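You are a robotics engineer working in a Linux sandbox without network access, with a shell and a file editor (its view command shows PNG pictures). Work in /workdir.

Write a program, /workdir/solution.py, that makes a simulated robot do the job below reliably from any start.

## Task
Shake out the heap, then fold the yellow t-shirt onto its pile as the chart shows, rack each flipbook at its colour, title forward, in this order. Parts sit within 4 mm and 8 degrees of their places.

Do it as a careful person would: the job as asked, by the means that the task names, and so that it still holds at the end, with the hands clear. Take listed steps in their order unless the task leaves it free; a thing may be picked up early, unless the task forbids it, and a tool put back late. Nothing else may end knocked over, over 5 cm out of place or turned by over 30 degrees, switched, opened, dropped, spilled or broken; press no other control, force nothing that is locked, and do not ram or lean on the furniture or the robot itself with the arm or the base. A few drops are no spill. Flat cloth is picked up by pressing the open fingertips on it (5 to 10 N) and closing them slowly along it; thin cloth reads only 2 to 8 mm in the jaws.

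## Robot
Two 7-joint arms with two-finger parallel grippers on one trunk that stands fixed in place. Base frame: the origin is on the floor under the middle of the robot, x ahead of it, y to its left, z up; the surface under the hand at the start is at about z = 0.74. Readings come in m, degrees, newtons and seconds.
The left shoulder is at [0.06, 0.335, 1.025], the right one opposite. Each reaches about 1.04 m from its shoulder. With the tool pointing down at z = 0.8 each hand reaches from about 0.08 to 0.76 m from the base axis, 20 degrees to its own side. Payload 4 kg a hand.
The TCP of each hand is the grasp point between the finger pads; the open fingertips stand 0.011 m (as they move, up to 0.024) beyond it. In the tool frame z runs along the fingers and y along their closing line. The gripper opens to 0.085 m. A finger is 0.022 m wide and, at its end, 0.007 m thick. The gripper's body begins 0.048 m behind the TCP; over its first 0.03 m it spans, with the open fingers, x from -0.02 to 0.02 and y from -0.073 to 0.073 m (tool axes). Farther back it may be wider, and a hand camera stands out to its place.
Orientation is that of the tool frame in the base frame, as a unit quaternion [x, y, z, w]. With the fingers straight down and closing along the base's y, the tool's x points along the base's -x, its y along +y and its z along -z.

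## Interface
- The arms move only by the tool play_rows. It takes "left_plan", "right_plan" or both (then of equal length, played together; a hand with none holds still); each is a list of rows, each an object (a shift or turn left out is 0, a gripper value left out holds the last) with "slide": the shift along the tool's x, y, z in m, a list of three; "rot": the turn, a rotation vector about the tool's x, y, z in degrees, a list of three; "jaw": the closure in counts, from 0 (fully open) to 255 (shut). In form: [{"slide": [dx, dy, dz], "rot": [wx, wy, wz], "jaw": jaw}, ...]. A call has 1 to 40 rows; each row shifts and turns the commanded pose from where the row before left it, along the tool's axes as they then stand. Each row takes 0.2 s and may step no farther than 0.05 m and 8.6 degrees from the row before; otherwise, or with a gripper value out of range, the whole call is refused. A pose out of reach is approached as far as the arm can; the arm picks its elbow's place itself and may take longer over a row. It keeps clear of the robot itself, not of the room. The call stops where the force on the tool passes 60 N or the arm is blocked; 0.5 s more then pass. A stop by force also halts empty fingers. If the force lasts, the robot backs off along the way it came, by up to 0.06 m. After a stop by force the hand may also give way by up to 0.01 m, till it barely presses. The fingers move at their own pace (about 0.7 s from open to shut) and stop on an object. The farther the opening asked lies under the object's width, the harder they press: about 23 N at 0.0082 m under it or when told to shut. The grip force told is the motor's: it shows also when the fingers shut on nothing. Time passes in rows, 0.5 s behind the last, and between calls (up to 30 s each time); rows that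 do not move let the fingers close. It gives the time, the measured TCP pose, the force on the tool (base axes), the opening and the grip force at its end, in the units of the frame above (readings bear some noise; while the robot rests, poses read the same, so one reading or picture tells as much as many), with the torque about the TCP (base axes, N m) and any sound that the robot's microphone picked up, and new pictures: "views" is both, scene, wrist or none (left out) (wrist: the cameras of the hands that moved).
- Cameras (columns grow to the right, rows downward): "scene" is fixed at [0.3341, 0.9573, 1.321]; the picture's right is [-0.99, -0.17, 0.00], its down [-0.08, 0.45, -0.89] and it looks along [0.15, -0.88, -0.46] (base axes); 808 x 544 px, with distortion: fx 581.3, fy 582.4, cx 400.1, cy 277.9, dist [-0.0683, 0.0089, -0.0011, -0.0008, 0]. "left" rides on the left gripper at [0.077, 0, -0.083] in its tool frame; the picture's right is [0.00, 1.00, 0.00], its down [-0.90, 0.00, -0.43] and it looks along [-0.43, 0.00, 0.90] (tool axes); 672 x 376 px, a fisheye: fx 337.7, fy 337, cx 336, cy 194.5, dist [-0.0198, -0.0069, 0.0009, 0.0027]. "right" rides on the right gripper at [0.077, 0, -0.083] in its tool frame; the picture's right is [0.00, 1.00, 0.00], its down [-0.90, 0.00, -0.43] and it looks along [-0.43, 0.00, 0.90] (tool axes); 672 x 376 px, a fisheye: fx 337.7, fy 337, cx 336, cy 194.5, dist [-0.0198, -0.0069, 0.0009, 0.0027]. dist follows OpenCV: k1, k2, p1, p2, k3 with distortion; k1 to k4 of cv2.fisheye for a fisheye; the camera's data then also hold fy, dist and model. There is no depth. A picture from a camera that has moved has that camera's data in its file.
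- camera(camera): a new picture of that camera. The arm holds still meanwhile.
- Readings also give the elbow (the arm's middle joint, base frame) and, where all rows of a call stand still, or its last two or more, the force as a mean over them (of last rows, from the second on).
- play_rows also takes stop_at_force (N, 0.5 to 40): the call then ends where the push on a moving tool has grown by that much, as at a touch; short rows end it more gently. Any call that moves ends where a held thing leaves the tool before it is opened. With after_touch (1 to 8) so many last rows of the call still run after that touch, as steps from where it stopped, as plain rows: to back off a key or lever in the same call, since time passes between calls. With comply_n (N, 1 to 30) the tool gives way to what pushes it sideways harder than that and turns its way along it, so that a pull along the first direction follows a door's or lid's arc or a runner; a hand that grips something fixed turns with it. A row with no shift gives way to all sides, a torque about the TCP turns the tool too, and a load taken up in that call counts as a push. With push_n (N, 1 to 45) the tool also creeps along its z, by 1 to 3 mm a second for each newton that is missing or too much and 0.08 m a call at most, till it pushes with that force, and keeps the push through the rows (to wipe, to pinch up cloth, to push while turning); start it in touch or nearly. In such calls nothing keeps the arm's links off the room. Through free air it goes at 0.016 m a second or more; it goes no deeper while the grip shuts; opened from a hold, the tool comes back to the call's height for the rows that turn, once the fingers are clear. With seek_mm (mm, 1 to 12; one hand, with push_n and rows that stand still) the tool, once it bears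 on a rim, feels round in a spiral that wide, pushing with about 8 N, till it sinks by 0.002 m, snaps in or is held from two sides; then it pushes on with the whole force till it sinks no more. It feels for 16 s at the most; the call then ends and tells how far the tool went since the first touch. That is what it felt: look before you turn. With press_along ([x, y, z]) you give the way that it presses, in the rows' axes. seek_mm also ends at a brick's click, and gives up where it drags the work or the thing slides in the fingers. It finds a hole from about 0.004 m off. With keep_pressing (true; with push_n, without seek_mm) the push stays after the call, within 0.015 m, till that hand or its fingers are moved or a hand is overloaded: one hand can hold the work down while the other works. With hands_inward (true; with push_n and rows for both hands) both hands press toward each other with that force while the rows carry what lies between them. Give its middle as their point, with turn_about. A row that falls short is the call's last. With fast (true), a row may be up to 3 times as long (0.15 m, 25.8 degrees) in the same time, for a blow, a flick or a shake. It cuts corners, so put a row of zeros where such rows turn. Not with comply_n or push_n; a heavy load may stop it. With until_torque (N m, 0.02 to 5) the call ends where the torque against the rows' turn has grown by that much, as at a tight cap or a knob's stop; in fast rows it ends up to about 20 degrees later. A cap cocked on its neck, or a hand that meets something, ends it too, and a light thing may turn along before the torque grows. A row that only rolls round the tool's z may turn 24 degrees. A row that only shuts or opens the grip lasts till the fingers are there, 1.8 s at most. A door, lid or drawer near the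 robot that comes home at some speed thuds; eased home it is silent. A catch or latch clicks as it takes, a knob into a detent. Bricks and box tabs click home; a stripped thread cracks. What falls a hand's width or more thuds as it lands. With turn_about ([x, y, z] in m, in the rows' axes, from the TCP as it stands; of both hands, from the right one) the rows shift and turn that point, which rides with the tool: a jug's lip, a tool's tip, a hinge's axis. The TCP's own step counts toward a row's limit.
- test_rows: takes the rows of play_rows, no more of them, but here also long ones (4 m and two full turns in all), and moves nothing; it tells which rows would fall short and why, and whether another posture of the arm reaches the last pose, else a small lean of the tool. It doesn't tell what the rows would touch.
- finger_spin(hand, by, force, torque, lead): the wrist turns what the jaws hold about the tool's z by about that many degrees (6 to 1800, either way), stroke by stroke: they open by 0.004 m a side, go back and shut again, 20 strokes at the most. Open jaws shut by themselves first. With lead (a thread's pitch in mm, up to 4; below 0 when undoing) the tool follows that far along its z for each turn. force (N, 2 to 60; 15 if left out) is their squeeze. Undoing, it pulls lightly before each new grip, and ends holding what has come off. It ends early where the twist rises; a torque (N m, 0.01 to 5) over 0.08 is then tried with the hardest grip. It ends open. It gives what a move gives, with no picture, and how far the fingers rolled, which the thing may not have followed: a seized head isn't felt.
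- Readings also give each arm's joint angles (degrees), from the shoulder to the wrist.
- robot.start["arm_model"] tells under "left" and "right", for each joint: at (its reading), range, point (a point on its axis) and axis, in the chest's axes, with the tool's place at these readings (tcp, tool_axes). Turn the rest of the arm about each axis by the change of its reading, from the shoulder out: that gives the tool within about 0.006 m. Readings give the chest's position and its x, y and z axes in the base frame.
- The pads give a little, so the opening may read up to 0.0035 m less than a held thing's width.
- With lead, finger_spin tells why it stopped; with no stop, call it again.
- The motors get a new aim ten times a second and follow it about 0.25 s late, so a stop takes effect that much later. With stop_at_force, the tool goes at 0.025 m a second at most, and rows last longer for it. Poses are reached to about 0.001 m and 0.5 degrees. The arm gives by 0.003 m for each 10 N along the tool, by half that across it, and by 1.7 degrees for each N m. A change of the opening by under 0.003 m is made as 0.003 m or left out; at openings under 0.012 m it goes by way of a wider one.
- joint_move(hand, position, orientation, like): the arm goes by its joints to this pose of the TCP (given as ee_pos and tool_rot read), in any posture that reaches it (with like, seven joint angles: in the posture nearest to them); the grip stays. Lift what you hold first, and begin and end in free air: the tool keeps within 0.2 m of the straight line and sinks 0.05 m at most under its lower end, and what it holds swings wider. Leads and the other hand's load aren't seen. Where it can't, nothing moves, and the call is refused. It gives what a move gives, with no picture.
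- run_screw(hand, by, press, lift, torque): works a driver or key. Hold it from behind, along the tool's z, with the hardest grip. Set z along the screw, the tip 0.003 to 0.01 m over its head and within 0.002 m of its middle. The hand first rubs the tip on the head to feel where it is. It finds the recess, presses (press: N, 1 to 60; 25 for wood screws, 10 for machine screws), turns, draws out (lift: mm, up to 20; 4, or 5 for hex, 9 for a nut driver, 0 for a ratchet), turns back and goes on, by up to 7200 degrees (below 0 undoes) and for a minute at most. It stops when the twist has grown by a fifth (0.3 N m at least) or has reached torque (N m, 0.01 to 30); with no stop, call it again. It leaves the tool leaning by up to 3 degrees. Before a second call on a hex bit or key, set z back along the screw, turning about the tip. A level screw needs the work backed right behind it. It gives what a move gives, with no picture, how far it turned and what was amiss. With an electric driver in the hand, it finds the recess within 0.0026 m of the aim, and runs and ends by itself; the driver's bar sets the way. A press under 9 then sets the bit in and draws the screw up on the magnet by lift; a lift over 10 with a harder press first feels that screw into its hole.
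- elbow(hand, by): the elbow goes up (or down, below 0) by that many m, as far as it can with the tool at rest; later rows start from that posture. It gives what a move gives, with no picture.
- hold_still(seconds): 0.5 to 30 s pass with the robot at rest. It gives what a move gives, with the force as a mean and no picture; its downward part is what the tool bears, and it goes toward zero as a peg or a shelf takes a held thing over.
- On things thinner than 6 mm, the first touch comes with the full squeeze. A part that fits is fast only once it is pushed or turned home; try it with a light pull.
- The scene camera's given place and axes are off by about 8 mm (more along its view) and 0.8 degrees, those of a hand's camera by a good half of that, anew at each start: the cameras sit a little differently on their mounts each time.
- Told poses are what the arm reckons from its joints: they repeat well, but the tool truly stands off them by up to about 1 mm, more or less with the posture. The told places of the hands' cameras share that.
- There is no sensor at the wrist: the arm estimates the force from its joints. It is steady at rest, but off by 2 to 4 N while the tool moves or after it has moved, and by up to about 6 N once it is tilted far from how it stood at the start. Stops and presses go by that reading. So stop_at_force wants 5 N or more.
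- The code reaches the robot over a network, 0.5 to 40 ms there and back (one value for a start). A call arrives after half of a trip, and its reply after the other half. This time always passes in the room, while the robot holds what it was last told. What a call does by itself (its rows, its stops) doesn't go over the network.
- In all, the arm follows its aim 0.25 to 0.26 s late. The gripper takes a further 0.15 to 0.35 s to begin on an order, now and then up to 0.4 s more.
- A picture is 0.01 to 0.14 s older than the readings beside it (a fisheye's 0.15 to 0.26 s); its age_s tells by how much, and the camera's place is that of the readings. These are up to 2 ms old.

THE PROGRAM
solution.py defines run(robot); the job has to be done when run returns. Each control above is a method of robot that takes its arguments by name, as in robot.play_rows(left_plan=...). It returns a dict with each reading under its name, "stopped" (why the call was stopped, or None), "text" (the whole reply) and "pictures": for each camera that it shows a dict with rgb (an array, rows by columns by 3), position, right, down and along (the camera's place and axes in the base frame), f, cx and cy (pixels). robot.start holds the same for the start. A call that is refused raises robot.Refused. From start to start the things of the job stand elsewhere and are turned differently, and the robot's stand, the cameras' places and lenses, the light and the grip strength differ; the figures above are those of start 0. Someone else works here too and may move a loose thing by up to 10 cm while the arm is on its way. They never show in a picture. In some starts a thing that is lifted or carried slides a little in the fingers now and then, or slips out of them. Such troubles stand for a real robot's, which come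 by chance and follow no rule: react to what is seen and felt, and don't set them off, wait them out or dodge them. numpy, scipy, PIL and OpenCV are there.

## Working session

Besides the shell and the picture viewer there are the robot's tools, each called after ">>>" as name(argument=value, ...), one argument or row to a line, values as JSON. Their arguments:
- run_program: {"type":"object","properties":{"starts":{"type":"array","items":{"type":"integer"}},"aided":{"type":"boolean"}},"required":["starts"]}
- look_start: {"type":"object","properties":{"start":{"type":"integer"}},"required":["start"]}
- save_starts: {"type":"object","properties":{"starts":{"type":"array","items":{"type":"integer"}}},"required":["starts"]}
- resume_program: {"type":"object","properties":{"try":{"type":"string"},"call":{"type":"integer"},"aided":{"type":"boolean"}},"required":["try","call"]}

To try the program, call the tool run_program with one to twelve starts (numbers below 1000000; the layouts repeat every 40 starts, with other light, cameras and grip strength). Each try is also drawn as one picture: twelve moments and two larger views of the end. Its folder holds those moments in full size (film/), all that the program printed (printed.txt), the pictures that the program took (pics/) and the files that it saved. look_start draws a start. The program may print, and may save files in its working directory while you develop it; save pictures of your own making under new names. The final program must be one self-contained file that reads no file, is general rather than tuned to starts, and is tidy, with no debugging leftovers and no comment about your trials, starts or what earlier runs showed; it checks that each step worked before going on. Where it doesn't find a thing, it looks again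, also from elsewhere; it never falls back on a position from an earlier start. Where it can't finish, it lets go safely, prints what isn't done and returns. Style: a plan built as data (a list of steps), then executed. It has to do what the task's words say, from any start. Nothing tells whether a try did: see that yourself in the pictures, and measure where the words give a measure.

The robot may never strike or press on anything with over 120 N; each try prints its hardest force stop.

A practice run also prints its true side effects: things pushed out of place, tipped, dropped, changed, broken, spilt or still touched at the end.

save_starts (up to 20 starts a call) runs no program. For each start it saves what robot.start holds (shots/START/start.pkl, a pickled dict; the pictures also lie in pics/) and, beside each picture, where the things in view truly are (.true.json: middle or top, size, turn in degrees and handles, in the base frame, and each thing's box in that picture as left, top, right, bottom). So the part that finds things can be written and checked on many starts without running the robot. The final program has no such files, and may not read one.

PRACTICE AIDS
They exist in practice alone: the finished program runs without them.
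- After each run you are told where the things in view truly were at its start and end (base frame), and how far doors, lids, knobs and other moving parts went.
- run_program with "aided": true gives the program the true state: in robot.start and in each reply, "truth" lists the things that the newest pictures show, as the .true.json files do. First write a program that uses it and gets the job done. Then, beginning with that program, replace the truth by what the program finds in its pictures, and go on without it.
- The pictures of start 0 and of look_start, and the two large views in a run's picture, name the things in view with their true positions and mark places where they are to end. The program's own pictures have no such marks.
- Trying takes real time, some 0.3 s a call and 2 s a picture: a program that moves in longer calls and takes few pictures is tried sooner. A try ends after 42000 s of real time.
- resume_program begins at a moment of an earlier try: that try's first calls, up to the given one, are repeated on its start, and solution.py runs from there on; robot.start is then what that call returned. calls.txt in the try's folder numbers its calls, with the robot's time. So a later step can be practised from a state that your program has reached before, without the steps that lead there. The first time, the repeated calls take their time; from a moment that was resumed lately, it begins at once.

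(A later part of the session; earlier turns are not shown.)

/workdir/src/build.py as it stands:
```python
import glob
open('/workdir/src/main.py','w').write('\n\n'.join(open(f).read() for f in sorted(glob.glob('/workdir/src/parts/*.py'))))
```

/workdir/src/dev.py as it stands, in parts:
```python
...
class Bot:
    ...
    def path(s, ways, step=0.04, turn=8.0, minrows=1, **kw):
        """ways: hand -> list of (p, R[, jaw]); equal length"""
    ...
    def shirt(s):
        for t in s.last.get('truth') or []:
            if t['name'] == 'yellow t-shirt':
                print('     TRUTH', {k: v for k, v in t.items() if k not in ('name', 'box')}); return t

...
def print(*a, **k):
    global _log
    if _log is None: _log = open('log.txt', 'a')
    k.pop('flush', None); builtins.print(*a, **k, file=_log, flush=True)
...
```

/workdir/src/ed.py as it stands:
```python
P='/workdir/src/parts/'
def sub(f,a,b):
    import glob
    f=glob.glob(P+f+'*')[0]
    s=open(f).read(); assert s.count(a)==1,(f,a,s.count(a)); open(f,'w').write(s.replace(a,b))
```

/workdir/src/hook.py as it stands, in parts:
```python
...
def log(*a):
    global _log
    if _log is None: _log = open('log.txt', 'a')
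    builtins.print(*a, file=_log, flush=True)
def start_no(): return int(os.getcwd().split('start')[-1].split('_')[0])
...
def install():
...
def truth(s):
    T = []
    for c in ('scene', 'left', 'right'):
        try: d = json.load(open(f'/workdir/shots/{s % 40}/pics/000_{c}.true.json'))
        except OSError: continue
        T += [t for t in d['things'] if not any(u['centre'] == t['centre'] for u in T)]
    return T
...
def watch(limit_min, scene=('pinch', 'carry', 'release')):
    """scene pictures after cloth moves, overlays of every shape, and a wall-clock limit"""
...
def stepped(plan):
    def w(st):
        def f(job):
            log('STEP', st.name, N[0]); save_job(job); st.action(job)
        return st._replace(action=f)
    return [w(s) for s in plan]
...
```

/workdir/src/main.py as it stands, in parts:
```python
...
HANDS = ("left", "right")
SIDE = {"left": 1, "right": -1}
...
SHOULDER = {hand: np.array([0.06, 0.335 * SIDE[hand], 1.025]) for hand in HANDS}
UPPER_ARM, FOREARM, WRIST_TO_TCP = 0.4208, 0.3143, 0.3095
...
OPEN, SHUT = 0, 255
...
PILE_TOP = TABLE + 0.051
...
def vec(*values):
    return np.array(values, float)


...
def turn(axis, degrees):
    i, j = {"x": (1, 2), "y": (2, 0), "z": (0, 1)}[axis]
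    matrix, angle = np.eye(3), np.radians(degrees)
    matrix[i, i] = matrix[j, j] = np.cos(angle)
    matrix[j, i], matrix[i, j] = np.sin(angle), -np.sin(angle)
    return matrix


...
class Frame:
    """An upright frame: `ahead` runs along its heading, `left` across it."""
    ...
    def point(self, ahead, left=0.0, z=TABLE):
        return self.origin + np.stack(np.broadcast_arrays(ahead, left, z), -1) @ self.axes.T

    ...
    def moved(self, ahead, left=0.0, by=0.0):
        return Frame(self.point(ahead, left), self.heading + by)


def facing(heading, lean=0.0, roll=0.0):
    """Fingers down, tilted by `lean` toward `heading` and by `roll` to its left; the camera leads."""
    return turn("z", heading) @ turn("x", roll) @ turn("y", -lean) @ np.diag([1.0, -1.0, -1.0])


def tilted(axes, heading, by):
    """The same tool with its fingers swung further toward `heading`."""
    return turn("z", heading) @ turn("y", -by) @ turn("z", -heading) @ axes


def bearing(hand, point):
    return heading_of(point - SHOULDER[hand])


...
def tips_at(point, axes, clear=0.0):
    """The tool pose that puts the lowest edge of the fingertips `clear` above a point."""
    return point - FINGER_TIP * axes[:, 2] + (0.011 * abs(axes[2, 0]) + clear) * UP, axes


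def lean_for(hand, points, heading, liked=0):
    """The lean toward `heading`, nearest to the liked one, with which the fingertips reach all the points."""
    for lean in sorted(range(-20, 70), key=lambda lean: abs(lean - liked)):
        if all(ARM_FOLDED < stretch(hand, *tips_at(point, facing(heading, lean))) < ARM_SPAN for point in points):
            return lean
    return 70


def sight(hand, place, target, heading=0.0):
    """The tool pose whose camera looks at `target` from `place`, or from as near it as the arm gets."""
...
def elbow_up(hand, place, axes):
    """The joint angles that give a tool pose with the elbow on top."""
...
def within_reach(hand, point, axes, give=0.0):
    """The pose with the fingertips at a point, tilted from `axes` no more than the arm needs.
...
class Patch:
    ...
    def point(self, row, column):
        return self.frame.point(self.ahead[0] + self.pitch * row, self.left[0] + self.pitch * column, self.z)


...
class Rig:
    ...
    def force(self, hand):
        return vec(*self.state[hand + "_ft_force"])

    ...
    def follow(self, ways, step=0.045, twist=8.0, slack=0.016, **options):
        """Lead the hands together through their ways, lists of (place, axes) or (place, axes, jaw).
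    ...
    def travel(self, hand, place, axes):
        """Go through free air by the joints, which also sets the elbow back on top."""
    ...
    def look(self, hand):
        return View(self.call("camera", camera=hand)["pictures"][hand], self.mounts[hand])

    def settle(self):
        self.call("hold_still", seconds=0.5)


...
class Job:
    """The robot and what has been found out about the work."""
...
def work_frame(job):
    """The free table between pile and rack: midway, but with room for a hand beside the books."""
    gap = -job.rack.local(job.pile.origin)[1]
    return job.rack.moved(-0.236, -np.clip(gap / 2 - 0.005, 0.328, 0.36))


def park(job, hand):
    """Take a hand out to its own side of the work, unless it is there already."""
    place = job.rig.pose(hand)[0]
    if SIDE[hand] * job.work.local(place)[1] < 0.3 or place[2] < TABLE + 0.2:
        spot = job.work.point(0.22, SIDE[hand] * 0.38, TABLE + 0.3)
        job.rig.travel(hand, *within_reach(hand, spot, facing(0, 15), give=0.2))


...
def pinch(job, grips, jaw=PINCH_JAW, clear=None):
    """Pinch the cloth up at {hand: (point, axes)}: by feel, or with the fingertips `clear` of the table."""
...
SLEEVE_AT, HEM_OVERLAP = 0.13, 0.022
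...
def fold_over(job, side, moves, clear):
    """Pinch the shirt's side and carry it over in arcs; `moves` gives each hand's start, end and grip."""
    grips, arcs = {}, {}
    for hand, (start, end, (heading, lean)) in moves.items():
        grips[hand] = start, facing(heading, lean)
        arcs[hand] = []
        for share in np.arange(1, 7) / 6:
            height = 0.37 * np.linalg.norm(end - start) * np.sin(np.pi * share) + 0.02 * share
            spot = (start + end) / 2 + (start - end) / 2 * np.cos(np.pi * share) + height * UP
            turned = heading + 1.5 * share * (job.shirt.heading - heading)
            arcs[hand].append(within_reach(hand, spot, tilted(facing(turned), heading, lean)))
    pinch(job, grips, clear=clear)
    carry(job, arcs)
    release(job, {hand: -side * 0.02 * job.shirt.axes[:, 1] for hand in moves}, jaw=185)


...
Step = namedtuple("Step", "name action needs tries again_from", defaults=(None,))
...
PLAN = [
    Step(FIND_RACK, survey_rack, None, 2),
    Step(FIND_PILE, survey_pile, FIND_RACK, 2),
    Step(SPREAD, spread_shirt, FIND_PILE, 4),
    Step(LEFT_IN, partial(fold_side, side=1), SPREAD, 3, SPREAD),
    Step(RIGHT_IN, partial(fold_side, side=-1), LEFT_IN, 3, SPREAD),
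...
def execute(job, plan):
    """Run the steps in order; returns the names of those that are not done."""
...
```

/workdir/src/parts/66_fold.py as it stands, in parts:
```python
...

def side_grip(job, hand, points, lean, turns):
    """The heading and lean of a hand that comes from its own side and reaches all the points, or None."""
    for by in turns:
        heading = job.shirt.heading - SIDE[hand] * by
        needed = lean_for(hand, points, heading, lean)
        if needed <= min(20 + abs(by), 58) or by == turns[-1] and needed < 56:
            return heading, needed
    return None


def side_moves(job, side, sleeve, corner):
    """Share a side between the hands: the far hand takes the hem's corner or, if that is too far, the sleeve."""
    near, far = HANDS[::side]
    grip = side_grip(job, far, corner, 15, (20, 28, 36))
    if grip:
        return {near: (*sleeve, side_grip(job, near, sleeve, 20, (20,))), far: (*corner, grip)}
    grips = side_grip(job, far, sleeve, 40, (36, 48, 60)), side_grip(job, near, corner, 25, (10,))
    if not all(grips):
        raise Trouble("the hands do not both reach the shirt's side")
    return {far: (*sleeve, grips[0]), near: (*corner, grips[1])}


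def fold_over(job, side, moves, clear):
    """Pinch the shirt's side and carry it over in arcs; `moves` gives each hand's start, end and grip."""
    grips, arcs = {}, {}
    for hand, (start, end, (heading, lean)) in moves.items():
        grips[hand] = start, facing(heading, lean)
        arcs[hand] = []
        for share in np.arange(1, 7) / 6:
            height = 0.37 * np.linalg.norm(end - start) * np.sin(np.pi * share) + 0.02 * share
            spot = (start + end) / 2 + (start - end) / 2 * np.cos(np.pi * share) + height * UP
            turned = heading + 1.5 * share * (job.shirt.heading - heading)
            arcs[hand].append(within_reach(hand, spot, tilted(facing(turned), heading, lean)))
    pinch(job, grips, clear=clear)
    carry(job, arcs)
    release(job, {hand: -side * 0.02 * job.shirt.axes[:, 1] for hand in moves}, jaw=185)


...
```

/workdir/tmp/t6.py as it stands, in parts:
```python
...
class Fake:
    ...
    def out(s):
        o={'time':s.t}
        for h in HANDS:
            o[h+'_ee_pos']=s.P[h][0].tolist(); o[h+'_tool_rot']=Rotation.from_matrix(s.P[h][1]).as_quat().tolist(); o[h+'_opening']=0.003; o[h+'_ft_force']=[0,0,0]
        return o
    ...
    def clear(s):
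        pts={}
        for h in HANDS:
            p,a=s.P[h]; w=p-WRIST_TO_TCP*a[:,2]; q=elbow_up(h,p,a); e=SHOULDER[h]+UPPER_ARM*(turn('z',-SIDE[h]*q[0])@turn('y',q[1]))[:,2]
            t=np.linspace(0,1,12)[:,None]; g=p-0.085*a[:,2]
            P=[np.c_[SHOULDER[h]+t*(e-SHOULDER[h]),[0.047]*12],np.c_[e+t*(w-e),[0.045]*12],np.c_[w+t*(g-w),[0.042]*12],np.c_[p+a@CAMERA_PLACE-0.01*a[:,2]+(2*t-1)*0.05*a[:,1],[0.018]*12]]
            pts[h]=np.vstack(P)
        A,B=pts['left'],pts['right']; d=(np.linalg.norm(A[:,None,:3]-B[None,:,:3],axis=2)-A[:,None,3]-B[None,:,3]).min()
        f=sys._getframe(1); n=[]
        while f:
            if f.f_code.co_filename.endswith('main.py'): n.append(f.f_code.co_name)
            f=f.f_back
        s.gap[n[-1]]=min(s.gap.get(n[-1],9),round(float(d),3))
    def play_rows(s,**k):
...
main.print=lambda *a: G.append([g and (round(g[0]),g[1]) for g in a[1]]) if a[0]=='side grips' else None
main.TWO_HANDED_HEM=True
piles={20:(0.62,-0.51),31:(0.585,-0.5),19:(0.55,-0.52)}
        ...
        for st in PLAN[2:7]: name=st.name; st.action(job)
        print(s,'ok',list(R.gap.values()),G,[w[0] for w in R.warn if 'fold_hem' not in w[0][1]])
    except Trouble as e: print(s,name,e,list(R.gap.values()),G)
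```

```bash
cd /workdir; ls runs/023_start7 | head -100; grep -n "STEP\|Trouble\|stacked\|packet\|edges" runs/023_start7/log.txt; cat tmp/t7.py tmp/t8.py tmp/t9.py
```

```text
calls.txt
film
film.png
job000.pkl
job021.pkl
job045.pkl
job105.pkl
job133.pkl
job157.pkl
job170.pkl
log.txt
o024.png
o042.png
o045.png
o051.png
o064.png
o085.png
o105.png
o119.png
o133.png
o145.png
o157.png
o160.png
o174.png
o189.png
pics
printed.txt
s057_shake_out_pinch.jpg
s059_shake_out_carry.jpg
s062_shake_out_carry.jpg
s070_shake_out_pinch.jpg
s072_hang_and_lay_carry.jpg
s075_hang_and_lay_carry.jpg
s078_hang_and_lay_release.jpg
s090_lay_by_hem_pinch.jpg
s092_lay_by_hem_carry.jpg
s095_lay_by_hem_carry.jpg
s098_lay_by_hem_release.jpg
s110_fold_over_pinch.jpg
s112_fold_over_carry.jpg
s115_fold_over_release.jpg
s124_fold_over_pinch.jpg
s126_fold_over_carry.jpg
s129_fold_over_release.jpg
s137_fold_over_pinch.jpg
s139_fold_over_carry.jpg
s142_fold_over_release.jpg
s149_fold_over_pinch.jpg
s151_fold_over_carry.jpg
s154_fold_over_release.jpg
s165_fold_hem_pinch.jpg
s167_fold_hem_carry.jpg
s170_fold_hem_release.jpg
s179_stack_shirt_pinch.jpg
s181_stack_shirt_carry.jpg
s185_stack_shirt_release.jpg
solution.py
v024.pkl
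v042.pkl
v045.pkl
v051.pkl
v064.pkl
v085.pkl
v105.pkl
v119.pkl
v133.pkl
v145.pkl
v157.pkl
v160.pkl
v174.pkl
v189.pkl
1:STEP find the rack 0
39:STEP find the pile 21
82:STEP shake the shirt out and spread it face down 45
215:STEP fold the left side in 105
243:edges 1 0.18 0.091 [0.09  0.086 0.086 0.118 0.145]
271:edges 1 0.18 0.091 [0.09  0.086 0.088 0.08  0.061]
272:STEP fold the right side in 133
296:edges -1 0.188 0.095 [0.09  0.09  0.096 0.12  0.147]
320:edges -1 0.188 0.095 [0.09  0.09  0.096 0.088 0.071]
321:STEP fold the hem up 157
352:STEP turn the shirt over onto its pile 170
360:packet [ 0.4122 -0.0826  0.    ] -0.17148816170962883 0.22213069889292067 0.1880350742684015 0.8922542757681291
396:stacked [-0.116 -0.111] [0.122 0.108]
import sys; sys.path.insert(0,'/workdir/src')
from hook import *
import glob
run=sys.argv[1]; starts=sys.argv[2].split(','); idx=list(map(int,sys.argv[3].split(','))); hw=float(sys.argv[4]); hl=float(sys.argv[5]); res=float(sys.argv[6])
ims=[]
for i in idx:
  for s in starts:
    f=sorted(glob.glob(f'runs/{run}_start{s}/v*.pkl'))[i]; views,patch=reshape(f)
    sh=yellow_shapes(views,patch); c=sh[0].centre if sh else patch.frame.origin
    p=Patch(Frame(c),hl,hw,patch.z,res); im=views[0].sample(p.points)[0]
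    g=im.mean(2); im=im+1.5*(g-cv2.GaussianBlur(g,(0,0),4))[...,None]
    im=np.clip(im*min(1,215/np.percentile(im[...,0],70)),0,255).astype(np.uint8)[::-1,::-1].copy(); cv2.putText(im,s+' '+f[-7:-4],(3,14),0,0.5,(255,0,0),1); ims.append(im)
show('tmp/m.png',ims,int(sys.argv[7]) if len(sys.argv)>7 else len(starts),flip=False)
import sys; sys.path.insert(0,'/workdir/src')
from hook import *
import glob, re
# crop scene pictures round the right/left hand: run starts pattern
run=sys.argv[1]; starts=sys.argv[2].split(','); pats=sys.argv[3].split(','); half=float(sys.argv[4]); size=int(sys.argv[5])
ims=[]
for pat in pats:
  for s in starts:
    pt,_,ix=pat.partition(':')
    fs=sorted(glob.glob(f'runs/{run}_start{s}/s*{pt}*.jpg')); f=fs[int(ix or -1)]; n=int(os.path.basename(f)[1:4])
    L=open(f'runs/{run}_start{s}/log.txt').read(); m=re.search(r"\n%d camera scene[^\n]*\n\s+TRUTH (\{.*\})"%n,L)
    d=json.load(open(sorted(glob.glob(f'runs/{run}_start{s}/pics/*scene.json'))[0]))
    if m: c=vec(*eval(m.group(1))['centre'])
    else:
        c=vec(*map(float,re.findall(r"\n\s+[lr] \[(.*?)\]",L[:L.index('\n%d camera scene'%n)])[-1].split()))
    A=np.array([d['right'],d['down'],d['along']]); q=A@(c-d['position']); u,v=d['cx']+d['f']*q[0]/q[2],d['cy']+d['f']*q[1]/q[2]; r=d['f']*half/q[2]
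    im=cv2.imread(f)[:,:,::-1]; k=size/(2*r)
    im=cv2.warpAffine(im,np.array([[k,0,size/2-k*u],[0,k,size*0.42-k*v]]),(size,int(size*0.8)),flags=cv2.INTER_CUBIC); cv2.putText(im,f'{s} {n}',(3,14),0,0.5,(255,0,0),1); ims.append(im)
show('tmp/m.png',ims,int(sys.argv[6]) if len(sys.argv)>6 else len(starts),flip=False)
import sys; sys.path.insert(0,'/workdir/src')
from hook import *
import re,glob
run=sys.argv[1]
for s in sys.argv[2].split(','):
    L=open(f'runs/{run}_start{s}/log.txt').read(); job=pickle.load(open(sorted(glob.glob(f'runs/{run}_start{s}/job*.pkl'))[-1],'rb'))
    if job['shirt'] is None: continue
    R=[(int(m.group(1)),m.group(2),m.group(3),eval(m.group(4))) for m in re.finditer(r"\n(\d+) camera (\w+) (\S+)[^\n]*\n\s+TRUTH (\{.*\})",L)]
    print('==',s)
    for n,c,w,t in R[-int(sys.argv[3]):]:
        if 'stack' in w and c=='scene' or 'pile' in w:
            f=job['pile'] if np.linalg.norm(job['pile'].local(t['centre']))<0.2 else job['shirt']
        else: f=job['shirt']
        o=np.array(t['own_corners']); l=np.c_[f.local(o),o[:,2]-TABLE]
        print(n,c[0],w[:28].ljust(28),'top',round(t['top_z']-TABLE,3),np.round(l*1000).astype(int).tolist())
```

```bash
cd /workdir; sed -n 1,200p tmp/parts_023/66_fold.py | sed -n '/def fold_hem/,/def stack_shirt/p'; cat > tmp/t10.py <<'E'
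import sys; sys.argv=sys.argv[:1]+['7']
exec(open('tmp/t6.py').read())
import itertools
def trial(s,side,mv):
    T={t['name']:t for t in truth(s)}; k=vec(*T['sales rack board']['centre'])
    R=Fake(); job=Job(R); job.rack=Frame(k+vec(0.076,0,0))
    job.pile=Frame(vec(*T['shirt pile board']['centre']),T['shirt pile board']['yaw']+90) if 'shirt pile board' in T else Frame(vec(*piles.get(s,k[:2]+vec(0,-0.72))))
    job.work=work_frame(job); sh=job.shirt=job.work.moved(0.01); main.pinch=main.real_pinch
    sleeve=[sh.point(0.13,side*0.185),sh.point(0.13,side*0.013)]; corner=[sh.point(0.405,side*0.143),sh.point(0.39,-side*0.022)]
    near,far=HANDS[::side]; out={}
    for h,pts,(by,lean) in ((far,sleeve,mv[0]),(near,corner,mv[1])):
        hd=-SIDE[h]*by; out[h]=(*pts,(hd,lean_for(h,pts,hd,lean)))
    for h in HANDS: park(job,h)
    R.gap={}
    try: fold_over(job,side,out,0.0015)
    except Trouble as e: return -9,None
    return min(R.gap.values()),[o[2] for o in out.values()],[w[0][1][:12] for w in R.warn]
for s,side in ((24,1),(37,1),(18,-1),(20,-1)):
    res=[(trial(s,side,((a,b),(c,d))),a,b,c,d) for a in (36,48,60,72) for b in (20,40) for c in (10,-10,-25) for d in (0,12,25)]
    res.sort(key=lambda r:-r[0][0])
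    print(s); [print('  ',r) for r in res[:6]]; print('   ..',[r for r in res if r[1:] in ((48,20,10,0),(60,20,10,0),(60,20,-10,0),(60,20,10,12))])
E
time python3 tmp/t10.py
```

```text
def fold_hem(job):
    """Take the hem by its corners and lay it down below the collar, turning the hands over with it."""
    shape, shirt = look_at_shirt(job, 0.21), job.shirt
    collar, hem = shape.end_edge(shirt, 0.0, -1, 0.07), shape.end_edge(shirt, 0.0, 1, 0.07)
    start = hem - 0.013
    end = collar + 2 * (FOLDED_LONG + 0.011) - (hem - collar) + 0.013
    middle = (job.edges[1] - job.edges[-1]) / 2
    grips, arcs = {}, {}
    for hand, side in SIDE.items():
        across = side * (shape.side_edge(shirt, start - 0.011, side) - 0.014)
        point, heading = shirt.point(start, across), shirt.heading - side * 45
        grips[hand] = point, facing(heading, lean_for(hand, [point], heading, 28))
        arcs[hand] = []
        for share in vec(25, 50, 75, 100, 125, 150, 165, 180) / 180:
            ahead = (start + end) / 2 + (start - end) / 2 * np.cos(np.pi * share)
            height = 0.4 * (start - end) * np.sin(np.pi * share) + 0.03 * share
            axes = tilted(facing(heading - side * 75 * share), heading - side * 40 * min(1, 1.5 * share), 28)
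            arcs[hand].append((ahead, across, height, axes))
    drift = middle - np.mean([arc[0][1] for arc in arcs.values()])
    ways = {hand: [within_reach(hand, shirt.point(ahead, across + drift * (i + 1) / len(arc), TABLE + height), axes)
                   for i, (ahead, across, height, axes) in enumerate(arc)] for hand, arc in arcs.items()}
    pinch(job, grips, jaw=160, clear=0.003)
    carry(job, ways)
    release(job, {hand: shirt.axes @ vec(-0.02, SIDE[hand] * 0.012, 0) for hand in HANDS}, jaw=185)


def stack_shirt(job):
7 ok [0.123, 0.074, 0.004, 0.059] [[(-18, 20), (22, 15)], [(22, 18), (-18, 29)]] []
24
   ((0.077, [(72, 40), (-10, 25)], []), 72, 40, 10, 25)
   ((0.077, [(72, 40), (25, 25)], []), 72, 40, -25, 25)
   ((0.074, [(72, 40), (-10, 12)], []), 72, 40, 10, 12)
   ((0.072, [(72, 40), (10, 25)], []), 72, 40, -10, 25)
   ((0.07, [(72, 40), (10, 12)], []), 72, 40, -10, 12)
   ((0.066, [(72, 40), (25, 12)], []), 72, 40, -25, 12)
   .. [((0.021, [(60, 28), (-10, 12)], []), 60, 20, 10, 12), ((-0.012, [(60, 28), (-10, 0)], []), 60, 20, 10, 0), ((-0.012, [(60, 28), (10, 0)], []), 60, 20, -10, 0), ((-0.035, [(48, 30), (-10, 0)], []), 48, 20, 10, 0)]
37
   ((0.077, [(72, 47), (-10, 25)], []), 72, 20, 10, 25)
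   ((0.077, [(72, 47), (-10, 25)], []), 72, 40, 10, 25)
   ((0.076, [(72, 47), (10, 25)], []), 72, 20, -10, 25)
   ((0.076, [(72, 47), (10, 25)], []), 72, 40, -10, 25)
   ((0.071, [(72, 47), (25, 25)], []), 72, 20, -25, 25)
   ((0.071, [(72, 47), (25, 25)], []), 72, 40, -25, 25)
   .. [((0.015, [(60, 48), (-10, 12)], ['release<fold']), 60, 20, 10, 12), ((-0.009, [(60, 48), (-10, 0)], ['release<fold']), 60, 20, 10, 0), ((-0.009, [(60, 48), (10, 0)], ['release<fold']), 60, 20, -10, 0), ((-0.042, [(48, 55), (-10, 0)], []), 48, 20, 10, 0)]
18
   ((0.1, [(-72, 53), (10, 12)], []), 72, 20, 10, 12)
   ((0.1, [(-72, 53), (10, 12)], []), 72, 40, 10, 12)
   ((0.097, [(-72, 53), (-10, 12)], []), 72, 20, -10, 12)
   ((0.097, [(-72, 53), (-10, 12)], []), 72, 40, -10, 12)
   ((0.095, [(-72, 53), (10, 25)], []), 72, 20, 10, 25)
   ((0.095, [(-72, 53), (10, 25)], []), 72, 40, 10, 25)
   .. [((0.053, [(-60, 52), (10, 12)], []), 60, 20, 10, 12), ((0.037, [(-60, 52), (10, 2)], []), 60, 20, 10, 0), ((0.029, [(-60, 52), (-10, 2)], []), 60, 20, -10, 0), ((0.011, [(-48, 57), (10, 2)], []), 48, 20, 10, 0)]
20
   ((0.093, [(-60, 40), (10, 19)], []), 60, 40, 10, 0)
   ((0.093, [(-60, 40), (10, 19)], []), 60, 40, 10, 12)
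   ((0.092, [(-48, 40), (10, 25)], []), 48, 40, 10, 25)
   ((0.087, [(-60, 40), (10, 25)], []), 60, 40, 10, 25)
   ((0.086, [(-72, 40), (10, 19)], []), 72, 40, 10, 0)
   ((0.086, [(-72, 40), (10, 19)], []), 72, 40, 10, 12)
   .. [((0.048, [(-60, 26), (10, 19)], []), 60, 20, 10, 0), ((0.048, [(-60, 26), (10, 19)], []), 60, 20, 10, 12), ((0.033, [(-48, 26), (10, 19)], []), 48, 20, 10, 0), ((0.022, [(-60, 26), (-10, 21)], []), 60, 20, -10, 0)]
real	0m11.791s
user	0m11.694s
sys	0m0.166s
```

```bash
cd /workdir/src; cat > /tmp/e.py <<'E'
import re
p='parts/66_fold.py'; s=open(p).read()
a=s.index('def side_grip'); b=s.index('def fold_over')
s=s[:a]+'''def side_moves(job, side, sleeve, corner):
    """Share a side between the hands: the far hand takes the hem's corner or, if that is too far, the sleeve."""
    near, far = HANDS[::side]

    def move(hand, points, inward, lean):
        heading = job.shirt.heading - SIDE[hand] * inward
        return *points, (heading, lean_for(hand, points, heading, lean))

    for inward in (20, 28, 36):
        reaching = move(far, corner, inward, 15)
        if reaching[2][1] <= 20 + inward:
            return {near: move(near, sleeve, 20, 20), far: reaching}
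    return {far: move(far, sleeve, abs(bearing(far, sleeve[0]) - job.shirt.heading), 40), near: move(near, corner, 10, 25)}


'''+s[b:]
open(p,'w').write(s)
E
python3 /tmp/e.py; python3 build.py; cd ..; sed -i 's/^main.TWO_HANDED_HEM=True/main.TWO_HANDED_HEM=False/' tmp/t6.py; python3 tmp/t6.py
```

```text
0 ok [0.124, 0.059, 0.278, 0.059] [[(-18, 20), (22, 36)], [(22, 20), (-18, 20)]] []
1 ok [0.125, 0.056, 0.278, 0.059] [[(-18, 20), (30, 46)], [(22, 20), (-26, 41)]] []
2 ok [0.124, 0.042, 0.152, 0.059] [[(-18, 20), (22, 15)], [(22, 9), (-18, 35)]] []
3 ok [0.124, 0.066, 0.289, 0.059] [[(-18, 20), (22, 21)], [(22, 20), (-18, 33)]] []
4 ok [0.125, 0.064, 0.187, 0.059] [[(-18, 20), (22, 15)], [(22, 19), (-26, 38)]] []
5 ok [0.125, 0.059, 0.278, 0.059] [[(-18, 20), (22, 35)], [(22, 20), (-18, 35)]] []
6 ok [0.123, 0.101, 0.278, 0.059] [[(-18, 19), (22, 21)], [(22, 20), (-18, 18)]] []
7 ok [0.123, 0.074, 0.242, 0.059] [[(-18, 20), (22, 15)], [(22, 18), (-18, 29)]] []
8 ok [0.124, 0.065, 0.226, 0.059] [[(-18, 20), (22, 15)], [(22, 18), (-18, 32)]] []
9 ok [0.124, 0.045, 0.156, 0.059] [[(-18, 20), (22, 15)], [(22, 9), (-18, 34)]] []
10 ok [0.124, 0.066, 0.289, 0.059] [[(-18, 20), (22, 21)], [(22, 20), (-18, 33)]] []
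11 ok [0.124, 0.065, 0.226, 0.059] [[(-18, 20), (22, 15)], [(22, 18), (-18, 32)]] []
12 ok [0.123, 0.099, 0.278, 0.059] [[(-18, 19), (22, 23)], [(22, 20), (-18, 16)]] []
13 ok [0.124, 0.066, 0.292, 0.059] [[(-18, 20), (22, 22)], [(22, 20), (-18, 33)]] []
14 ok [0.125, 0.058, 0.278, 0.059] [[(-18, 20), (22, 37)], [(22, 20), (-18, 33)]] []
15 ok [0.125, 0.048, 0.292, 0.059] [[(-18, 20), (22, 39)], [(22, 20), (-34, 49)]] []
16 ok [0.124, 0.066, 0.292, 0.059] [[(-18, 20), (22, 22)], [(22, 20), (-18, 33)]] []
17 ok [0.124, 0.069, 0.292, 0.059] [[(-18, 20), (22, 22)], [(22, 20), (-18, 32)]] []
18 turn the shirt over onto its pile the left hand cannot reach [ 0.64 -0.66  1.04] [0.146, 0.019, 0.134] [[(-18, 20), (22, 15)], [(-64, 54), (12, 25)]]
19 ok [0.126, 0.061, 0.252, 0.059] [[(-18, 20), (22, 20)], [(-55, 40), (12, 25)]] []
20 turn the shirt over onto its pile the left hand cannot reach [ 0.76 -0.44  1.04] [0.132, 0.06, 0.284] [[(-18, 20), (22, 29)], [(-52, 40), (12, 25)]]
21 ok [0.123, 0.061, 0.179, 0.059] [[(-18, 20), (22, 15)], [(22, 9), (-18, 29)]] []
22 ok [0.124, 0.082, 0.278, 0.059] [[(-18, 20), (22, 31)], [(22, 20), (-18, 23)]] []
23 ok [0.124, 0.066, 0.292, 0.059] [[(-18, 20), (22, 22)], [(22, 20), (-18, 33)]] []
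24 ok [0.128, 0.026, 0.077, 0.04] [[(69, 40), (-8, 25)], [(22, 20), (-18, 15)]] []
25 ok [0.124, 0.045, 0.156, 0.059] [[(-18, 20), (22, 15)], [(22, 9), (-18, 34)]] []
26 ok [0.125, 0.059, 0.278, 0.059] [[(-18, 20), (22, 35)], [(22, 20), (-18, 35)]] []
27 ok [0.124, 0.069, 0.292, 0.059] [[(-18, 20), (22, 22)], [(22, 20), (-18, 32)]] []
28 ok [0.125, 0.059, 0.278, 0.059] [[(-18, 20), (22, 40)], [(22, 20), (-18, 31)]] []
29 ok [0.125, 0.051, 0.221, 0.059] [[(-18, 20), (22, 15)], [(22, 20), (-26, 47)]] []
30 ok [0.124, 0.065, 0.226, 0.059] [[(-18, 20), (22, 15)], [(22, 18), (-18, 32)]] []
31 ok [0.128, 0.066, 0.297, 0.059] [[(-18, 20), (22, 33)], [(-50, 40), (12, 25)]] []
32 ok [0.102, 0.104, 0.278, 0.059] [[(-18, 19), (22, 20)], [(22, 20), (-18, 18)]] []
33 ok [0.125, 0.056, 0.169, 0.059] [[(-18, 20), (22, 15)], [(22, 20), (-26, 43)]] []
34 ok [0.126, 0.063, 0.153, 0.059] [[(-18, 20), (22, 15)], [(22, 20), (-34, 45)]] []
35 ok [0.125, 0.06, 0.278, 0.059] [[(-18, 20), (30, 41)], [(22, 20), (-18, 29)]] []
36 ok [0.124, 0.066, 0.292, 0.059] [[(-18, 20), (22, 22)], [(22, 20), (-18, 33)]] []
37 ok [0.119, -0.001, 0.053, 0.05] [[(71, 47), (-8, 25)], [(22, 20), (-18, 15)]] []
38 ok [0.124, 0.066, 0.292, 0.059] [[(-18, 20), (22, 22)], [(22, 20), (-18, 33)]] []
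39 ok [0.122, 0.081, 0.223, 0.059] [[(-18, 8), (22, 23)], [(22, 20), (-18, 15)]] []
```

```bash
cd /workdir; sed -e "s/s.gap\[n\[-1\]\]=min(s.gap.get(n\[-1\],9),round(float(d),3))/key='<'.join(n[1:5]); s.gap[key]=min(s.gap.get(key,9),round(float(d),3)); s.at=getattr(s,'at',{}); s.at.update({key:(np.unravel_index((np.linalg.norm(A[:,None,:3]-B[None,:,:3],axis=2)-A[:,None,3]-B[None,:,3]).argmin(),(48,48)),s.P['left'][0],s.P['right'][0])} if s.gap[key]==round(float(d),3) else {})/" -e "s/list(R.gap.values())/{k:(v,R.at[k]) for k,v in R.gap.items() if v<0.05}/g" tmp/t6.py > tmp/t6b.py; python3 tmp/t6b.py 37 24 18 2
```

```text
37 ok {'follow<carry<fold_over<fold_side': (0.02, ((np.int64(5), np.int64(23)), array([0.6315, 0.389 , 0.8114]), array([0.3682, 0.3476, 0.8161]))), 'jaws<release<fold_over<fold_side': (0.028, ((np.int64(5), np.int64(22)), array([0.6301, 0.4001, 0.7837]), array([0.3677, 0.3604, 0.7839]))), 'follow<release<fold_over<fold_side': (-0.001, ((np.int64(7), np.int64(23)), array([0.6295, 0.4201, 0.9337]), array([0.3659, 0.3778, 0.9333])))} [[(71, 47), (-8, 25)], [(22, 20), (-18, 15)]] []
24 ok {'follow<release<fold_over<fold_side': (0.026, ((np.int64(7), np.int64(23)), array([0.6295, 0.3286, 0.9337]), array([0.3671, 0.2889, 0.9339]))), 'jaws<release<stack_shirt': (0.04, ((np.int64(45), np.int64(36)), array([0.2661, 0.0079, 0.8296]), array([ 0.2638, -0.1426,  0.8289]))), 'follow<release<stack_shirt': (0.04, ((np.int64(45), np.int64(36)), array([0.2661, 0.0079, 0.8296]), array([ 0.2638, -0.1426,  0.8289])))} [[(69, 40), (-8, 25)], [(22, 20), (-18, 15)]] []
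18 turn the shirt over onto its pile the left hand cannot reach [ 0.64 -0.66  1.04] {'follow<carry<fold_over<fold_side': (0.049, ((np.int64(23), np.int64(8)), array([ 0.4667, -0.3123,  0.814 ]), array([ 0.7326, -0.3401,  0.8113]))), 'follow<release<fold_over<fold_side': (0.019, ((np.int64(23), np.int64(9)), array([ 0.4663, -0.342 ,  0.9334]), array([ 0.7327, -0.3712,  0.9337])))} [[(-18, 20), (22, 15)], [(-64, 54), (12, 25)]]
2 ok {'follow<carry<fold_over<fold_side': (0.042, ((np.int64(30), np.int64(36)), array([ 0.6249, -0.1263,  0.8113]), array([ 0.3719, -0.1684,  0.8153]))), 'jaws<release<fold_over<fold_side': (0.043, ((np.int64(30), np.int64(36)), array([ 0.6236, -0.1152,  0.7835]), array([ 0.3715, -0.1556,  0.7832]))), 'follow<release<fold_over<fold_side': (0.043, ((np.int64(30), np.int64(36)), array([ 0.6229, -0.0952,  0.9335]), array([ 0.3709, -0.1356,  0.9332])))} [[(-18, 20), (22, 15)], [(22, 9), (-18, 35)]] []
```

```bash
cd /workdir/src; python3 - <<'E'
from ed import sub
sub('66','''            arcs[hand].append(within_reach(hand, spot, tilted(facing(turned), heading, lean)))
    pinch(job, grips, clear=clear)''','''            upright = share * abs(heading - job.shirt.heading) / 170
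            arcs[hand].append(within_reach(hand, spot, tilted(facing(turned), heading, lean * (1 - upright))))
    pinch(job, grips, clear=clear)''')
E
python3 build.py; cd ..; python3 tmp/t6b.py 37 24 18 2 31 1 | cut -c1-400
cat > solution.py <<'E'
import sys; sys.path.insert(0,'/workdir/src')
from hook import *
def shots(job, tag):
    rig, pile = job.rig, job.pile; vs = []
    t = pile.point(0, 0, PILE_TOP + 0.02)
    for a, l, h, hd in ((-0.03, 0, 0.3, 0), (-0.12, 0, 0.22, 0), (0, 0.2, 0.16, -80), (0, -0.2, 0.16, 80), (-0.02, 0.08, 0.28, -20), (-0.02, -0.08, 0.28, 20)):
        try:
            rig.travel('right', *sight('right', t + pile.axes @ vec(a, l, h), t, pile.heading + hd)); rig.settle(); v = rig.look('right'); vs.append(dict(v.__dict__))
        except Trouble as e: log('shot', e)
    pickle.dump(vs, open(f'stereo_{tag}.pkl', 'wb'))
def pat(job):
    rig, pile = job.rig, job.pile
    shots(job, 'a')
    for a, l in ((-0.085, 0.0), (-0.085, 0.055), (-0.085, -0.055), (0, 0)):
        p = pile.point(a, l, PILE_TOP + 0.02); ax = facing(pile.heading, lean_for('right', [p], pile.heading))
        if (a, l) == (-0.085, 0): rig.travel('right', *tips_at(p, ax, 0.1))
        rig.follow({'right': [(*tips_at(p, ax, c), 200) for c in (0.05, 0.05, 0.0, 0.0)]}); log('PAT', rig.force('right'))
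        rig.follow({'right': [(*tips_at(p, ax, c), 200) for c in (0.06,)]})
    rig.move({'right': (*tips_at(p, ax, 0.15), OPEN)})
    shots(job, 'b')
def run(robot):
    s = start_no()
    main.TWO_HANDED_HEM = s in (7, 0, 19, 22); main.STROKE = s in (13, 2, 3, 22, 37)
    install(); watch(130); job = Job(robot)
    plan = PLAN[:7] + [Step('pat', pat if s in (7, 13, 39, 3, 28, 24) else partial(shots, tag='a'), PLAN[6].name, 1)] + (PLAN[7:] if s in (39, 31, 37, 2, 19, 0) else [])
    try: log('UNDONE', execute(job, stepped(plan)))
    except Exception: log(traceback.format_exc())
E
```

```text
37 ok {'follow<carry<fold_over<fold_side': (0.023, ((np.int64(5), np.int64(23)), array([0.632 , 0.3889, 0.8113]), array([0.3688, 0.3479, 0.816 ]))), 'jaws<release<fold_over<fold_side': (0.029, ((np.int64(5), np.int64(22)), array([0.6308, 0.3999, 0.7836]), array([0.3685, 0.3607, 0.7839]))), 'follow<release<fold_over<fold_side': (-0.002, ((np.int64(7), np.int64(23)), array([0.6301, 0.4199, 0.9336]),
24 ok {'follow<release<fold_over<fold_side': (0.025, ((np.int64(8), np.int64(23)), array([0.6301, 0.3284, 0.9336]), array([0.3679, 0.2892, 0.9339]))), 'jaws<release<stack_shirt': (0.04, ((np.int64(45), np.int64(36)), array([0.2661, 0.0079, 0.8296]), array([ 0.2638, -0.1426,  0.8289]))), 'follow<release<stack_shirt': (0.04, ((np.int64(45), np.int64(36)), array([0.2661, 0.0079, 0.8296]), array([ 0.2
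18 turn the shirt over onto its pile the left hand cannot reach [ 0.64 -0.66  1.04] {'follow<carry<fold_over<fold_side': (0.046, ((np.int64(23), np.int64(8)), array([ 0.4674, -0.3126,  0.8139]), array([ 0.7331, -0.3399,  0.8112]))), 'follow<release<fold_over<fold_side': (0.02, ((np.int64(23), np.int64(9)), array([ 0.4667, -0.3416,  0.9332]), array([ 0.7333, -0.371 ,  0.9336])))} [[(-18, 20), (22, 
2 ok {} [[(-18, 20), (22, 15)], [(22, 9), (-18, 35)]] []
31 ok {} [[(-18, 20), (22, 33)], [(-50, 40), (12, 25)]] []
1 ok {} [[(-18, 20), (30, 46)], [(22, 20), (-26, 41)]] []
```

```bash
cd /workdir; sed -n '/def fold_over/,/def fold_alone/p' src/main.py; python3 - <<'E'
import sys; sys.path.insert(0,'/workdir/src')
from hook import *
for lean in (47,28):
    p,a=within_reach('right',vec(0.372,0.375,0.76),tilted(facing(-32),71,lean)); print(p,a[:,2],p-WRIST_TO_TCP*a[:,2],elbow_up('right',p,a))
p,a=within_reach('left',vec(0.64,0.4,0.76),tilted(facing(7),-8,25));q=elbow_up('left',p,a); print(q,SHOULDER['left']+UPPER_ARM*(turn('z',-q[0])@turn('y',q[1]))[:,2])
E
```

```text
def fold_over(job, side, moves, clear):
    """Pinch the shirt's side and carry it over in arcs; `moves` gives each hand's start, end and grip."""
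    grips, arcs = {}, {}
    for hand, (start, end, (heading, lean)) in moves.items():
        grips[hand] = start, facing(heading, lean)
        arcs[hand] = []
        for share in np.arange(1, 7) / 6:
            height = 0.37 * np.linalg.norm(end - start) * np.sin(np.pi * share) + 0.02 * share
            spot = (start + end) / 2 + (start - end) / 2 * np.cos(np.pi * share) + height * UP
            turned = heading + 1.5 * share * (job.shirt.heading - heading)
            upright = share * abs(heading - job.shirt.heading) / 170
            arcs[hand].append(within_reach(hand, spot, tilted(facing(turned), heading, lean * (1 - upright))))
    pinch(job, grips, clear=clear)
    carry(job, arcs)
    release(job, {hand: -side * 0.02 * job.shirt.axes[:, 1] for hand in moves}, jaw=185)


def fold_alone(job, side, start, end, lean, clear):
[0.3668 0.3598 0.7768] [ 0.2381  0.6915 -0.682 ] [0.2931 0.1458 0.9879] [64.13654889671616, 58.07470844537114, 0.0, 87.62194970617627, 22.07949200777307, -13.444979476133744, -119.83755864553748]
[0.3686 0.3652 0.7806] [ 0.1528  0.4439 -0.8829] [0.3213 0.2278 1.0539] [65.09447046453995, 59.94709704905133, 0.0, 65.41031154982065, -6.12851961250529, 26.901061064916885, -92.31204978428816]
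[-10.840333447259159, 42.83869606299658, 0.0, 105.88676105968263, -46.691996481360505, 10.809931821975258, 48.36365202413253] [0.341  0.3888 1.3336]
```

```bash
cd /workdir/src; python3 - <<'E'
from ed import sub
sub('66','''    for inward in (20, 28, 36):
        reaching = move(far, corner, inward, 15)
        if reaching[2][1] <= 20 + inward:
            return {near: move(near, sleeve, 20, 20), far: reaching}
    return {far: move(far, sleeve, abs(bearing(far, sleeve[0]) - job.shirt.heading), 40), near: move(near, corner, 10, 25)}
''','''    across = {hand: abs(bearing(hand, job.shirt.point(SLEEVE_AT)) - job.shirt.heading) for hand in HANDS}
    for inward in (20, 28, 36):
        reaching = move(far, corner, inward, 15)
        if reaching[2][1] <= 20 + inward:
            return {near: move(near, sleeve, max(20, 2 * across[near] - 90), 20), far: reaching}
    return {far: move(far, sleeve, across[far] + 6, 40), near: move(near, corner, 10, 25)}
''')
E
python3 build.py; cd ..; python3 tmp/t6b.py 37 24 18 2 31 1 9 34 33| cut -c1-700
```

```text
37 ok {'follow<carry<fold_over<fold_side': (0.046, ((np.int64(6), np.int64(23)), array([0.632 , 0.3889, 0.8113]), array([0.3704, 0.3465, 0.8152]))), 'follow<release<fold_over<fold_side': (0.027, ((np.int64(7), np.int64(23)), array([0.6301, 0.4199, 0.9336]), array([0.3684, 0.3768, 0.932 ])))} [[(72, 47), (-8, 25)], [(40, 20), (-18, 15)]] []
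24 ok {'follow<release<fold_over<fold_side': (0.043, ((np.int64(8), np.int64(23)), array([0.6301, 0.3284, 0.9336]), array([0.3689, 0.2883, 0.9332]))), 'jaws<release<stack_shirt': (0.04, ((np.int64(45), np.int64(36)), array([0.2661, 0.0079, 0.8296]), array([ 0.2638, -0.1426,  0.8289]))), 'follow<release<stack_shirt': (0.04, ((np.int64(45), np.int64(36)), array([0.2661, 0.0079, 0.8296]), array([ 0.2638, -0.1426,  0.8289])))} [[(69, 40), (-8, 25)], [(34, 20), (-18, 15)]] []
18 turn the shirt over onto its pile the left hand cannot reach [ 0.64 -0.66  1.04] {'follow<release<fold_over<fold_side': (0.036, ((np.int64(23), np.int64(9)), array([ 0.4676, -0.3407,  0.9324]), array([ 0.7333, -0.371 ,  0.9336])))} [[(-28, 20), (22, 15)], [(-64, 54), (12, 25)]]
2 ok {} [[(-26, 20), (22, 15)], [(22, 9), (-18, 35)]] []
31 ok {} [[(-18, 20), (22, 33)], [(-46, 40), (12, 25)]] []
1 ok {} [[(-18, 20), (30, 46)], [(22, 20), (-26, 41)]] []
9 ok {} [[(-25, 20), (22, 15)], [(22, 9), (-18, 34)]] []
34 ok {} [[(-23, 20), (22, 15)], [(22, 20), (-34, 45)]] []
33 ok {} [[(-20, 20), (22, 15)], [(22, 20), (-26, 43)]] []
```

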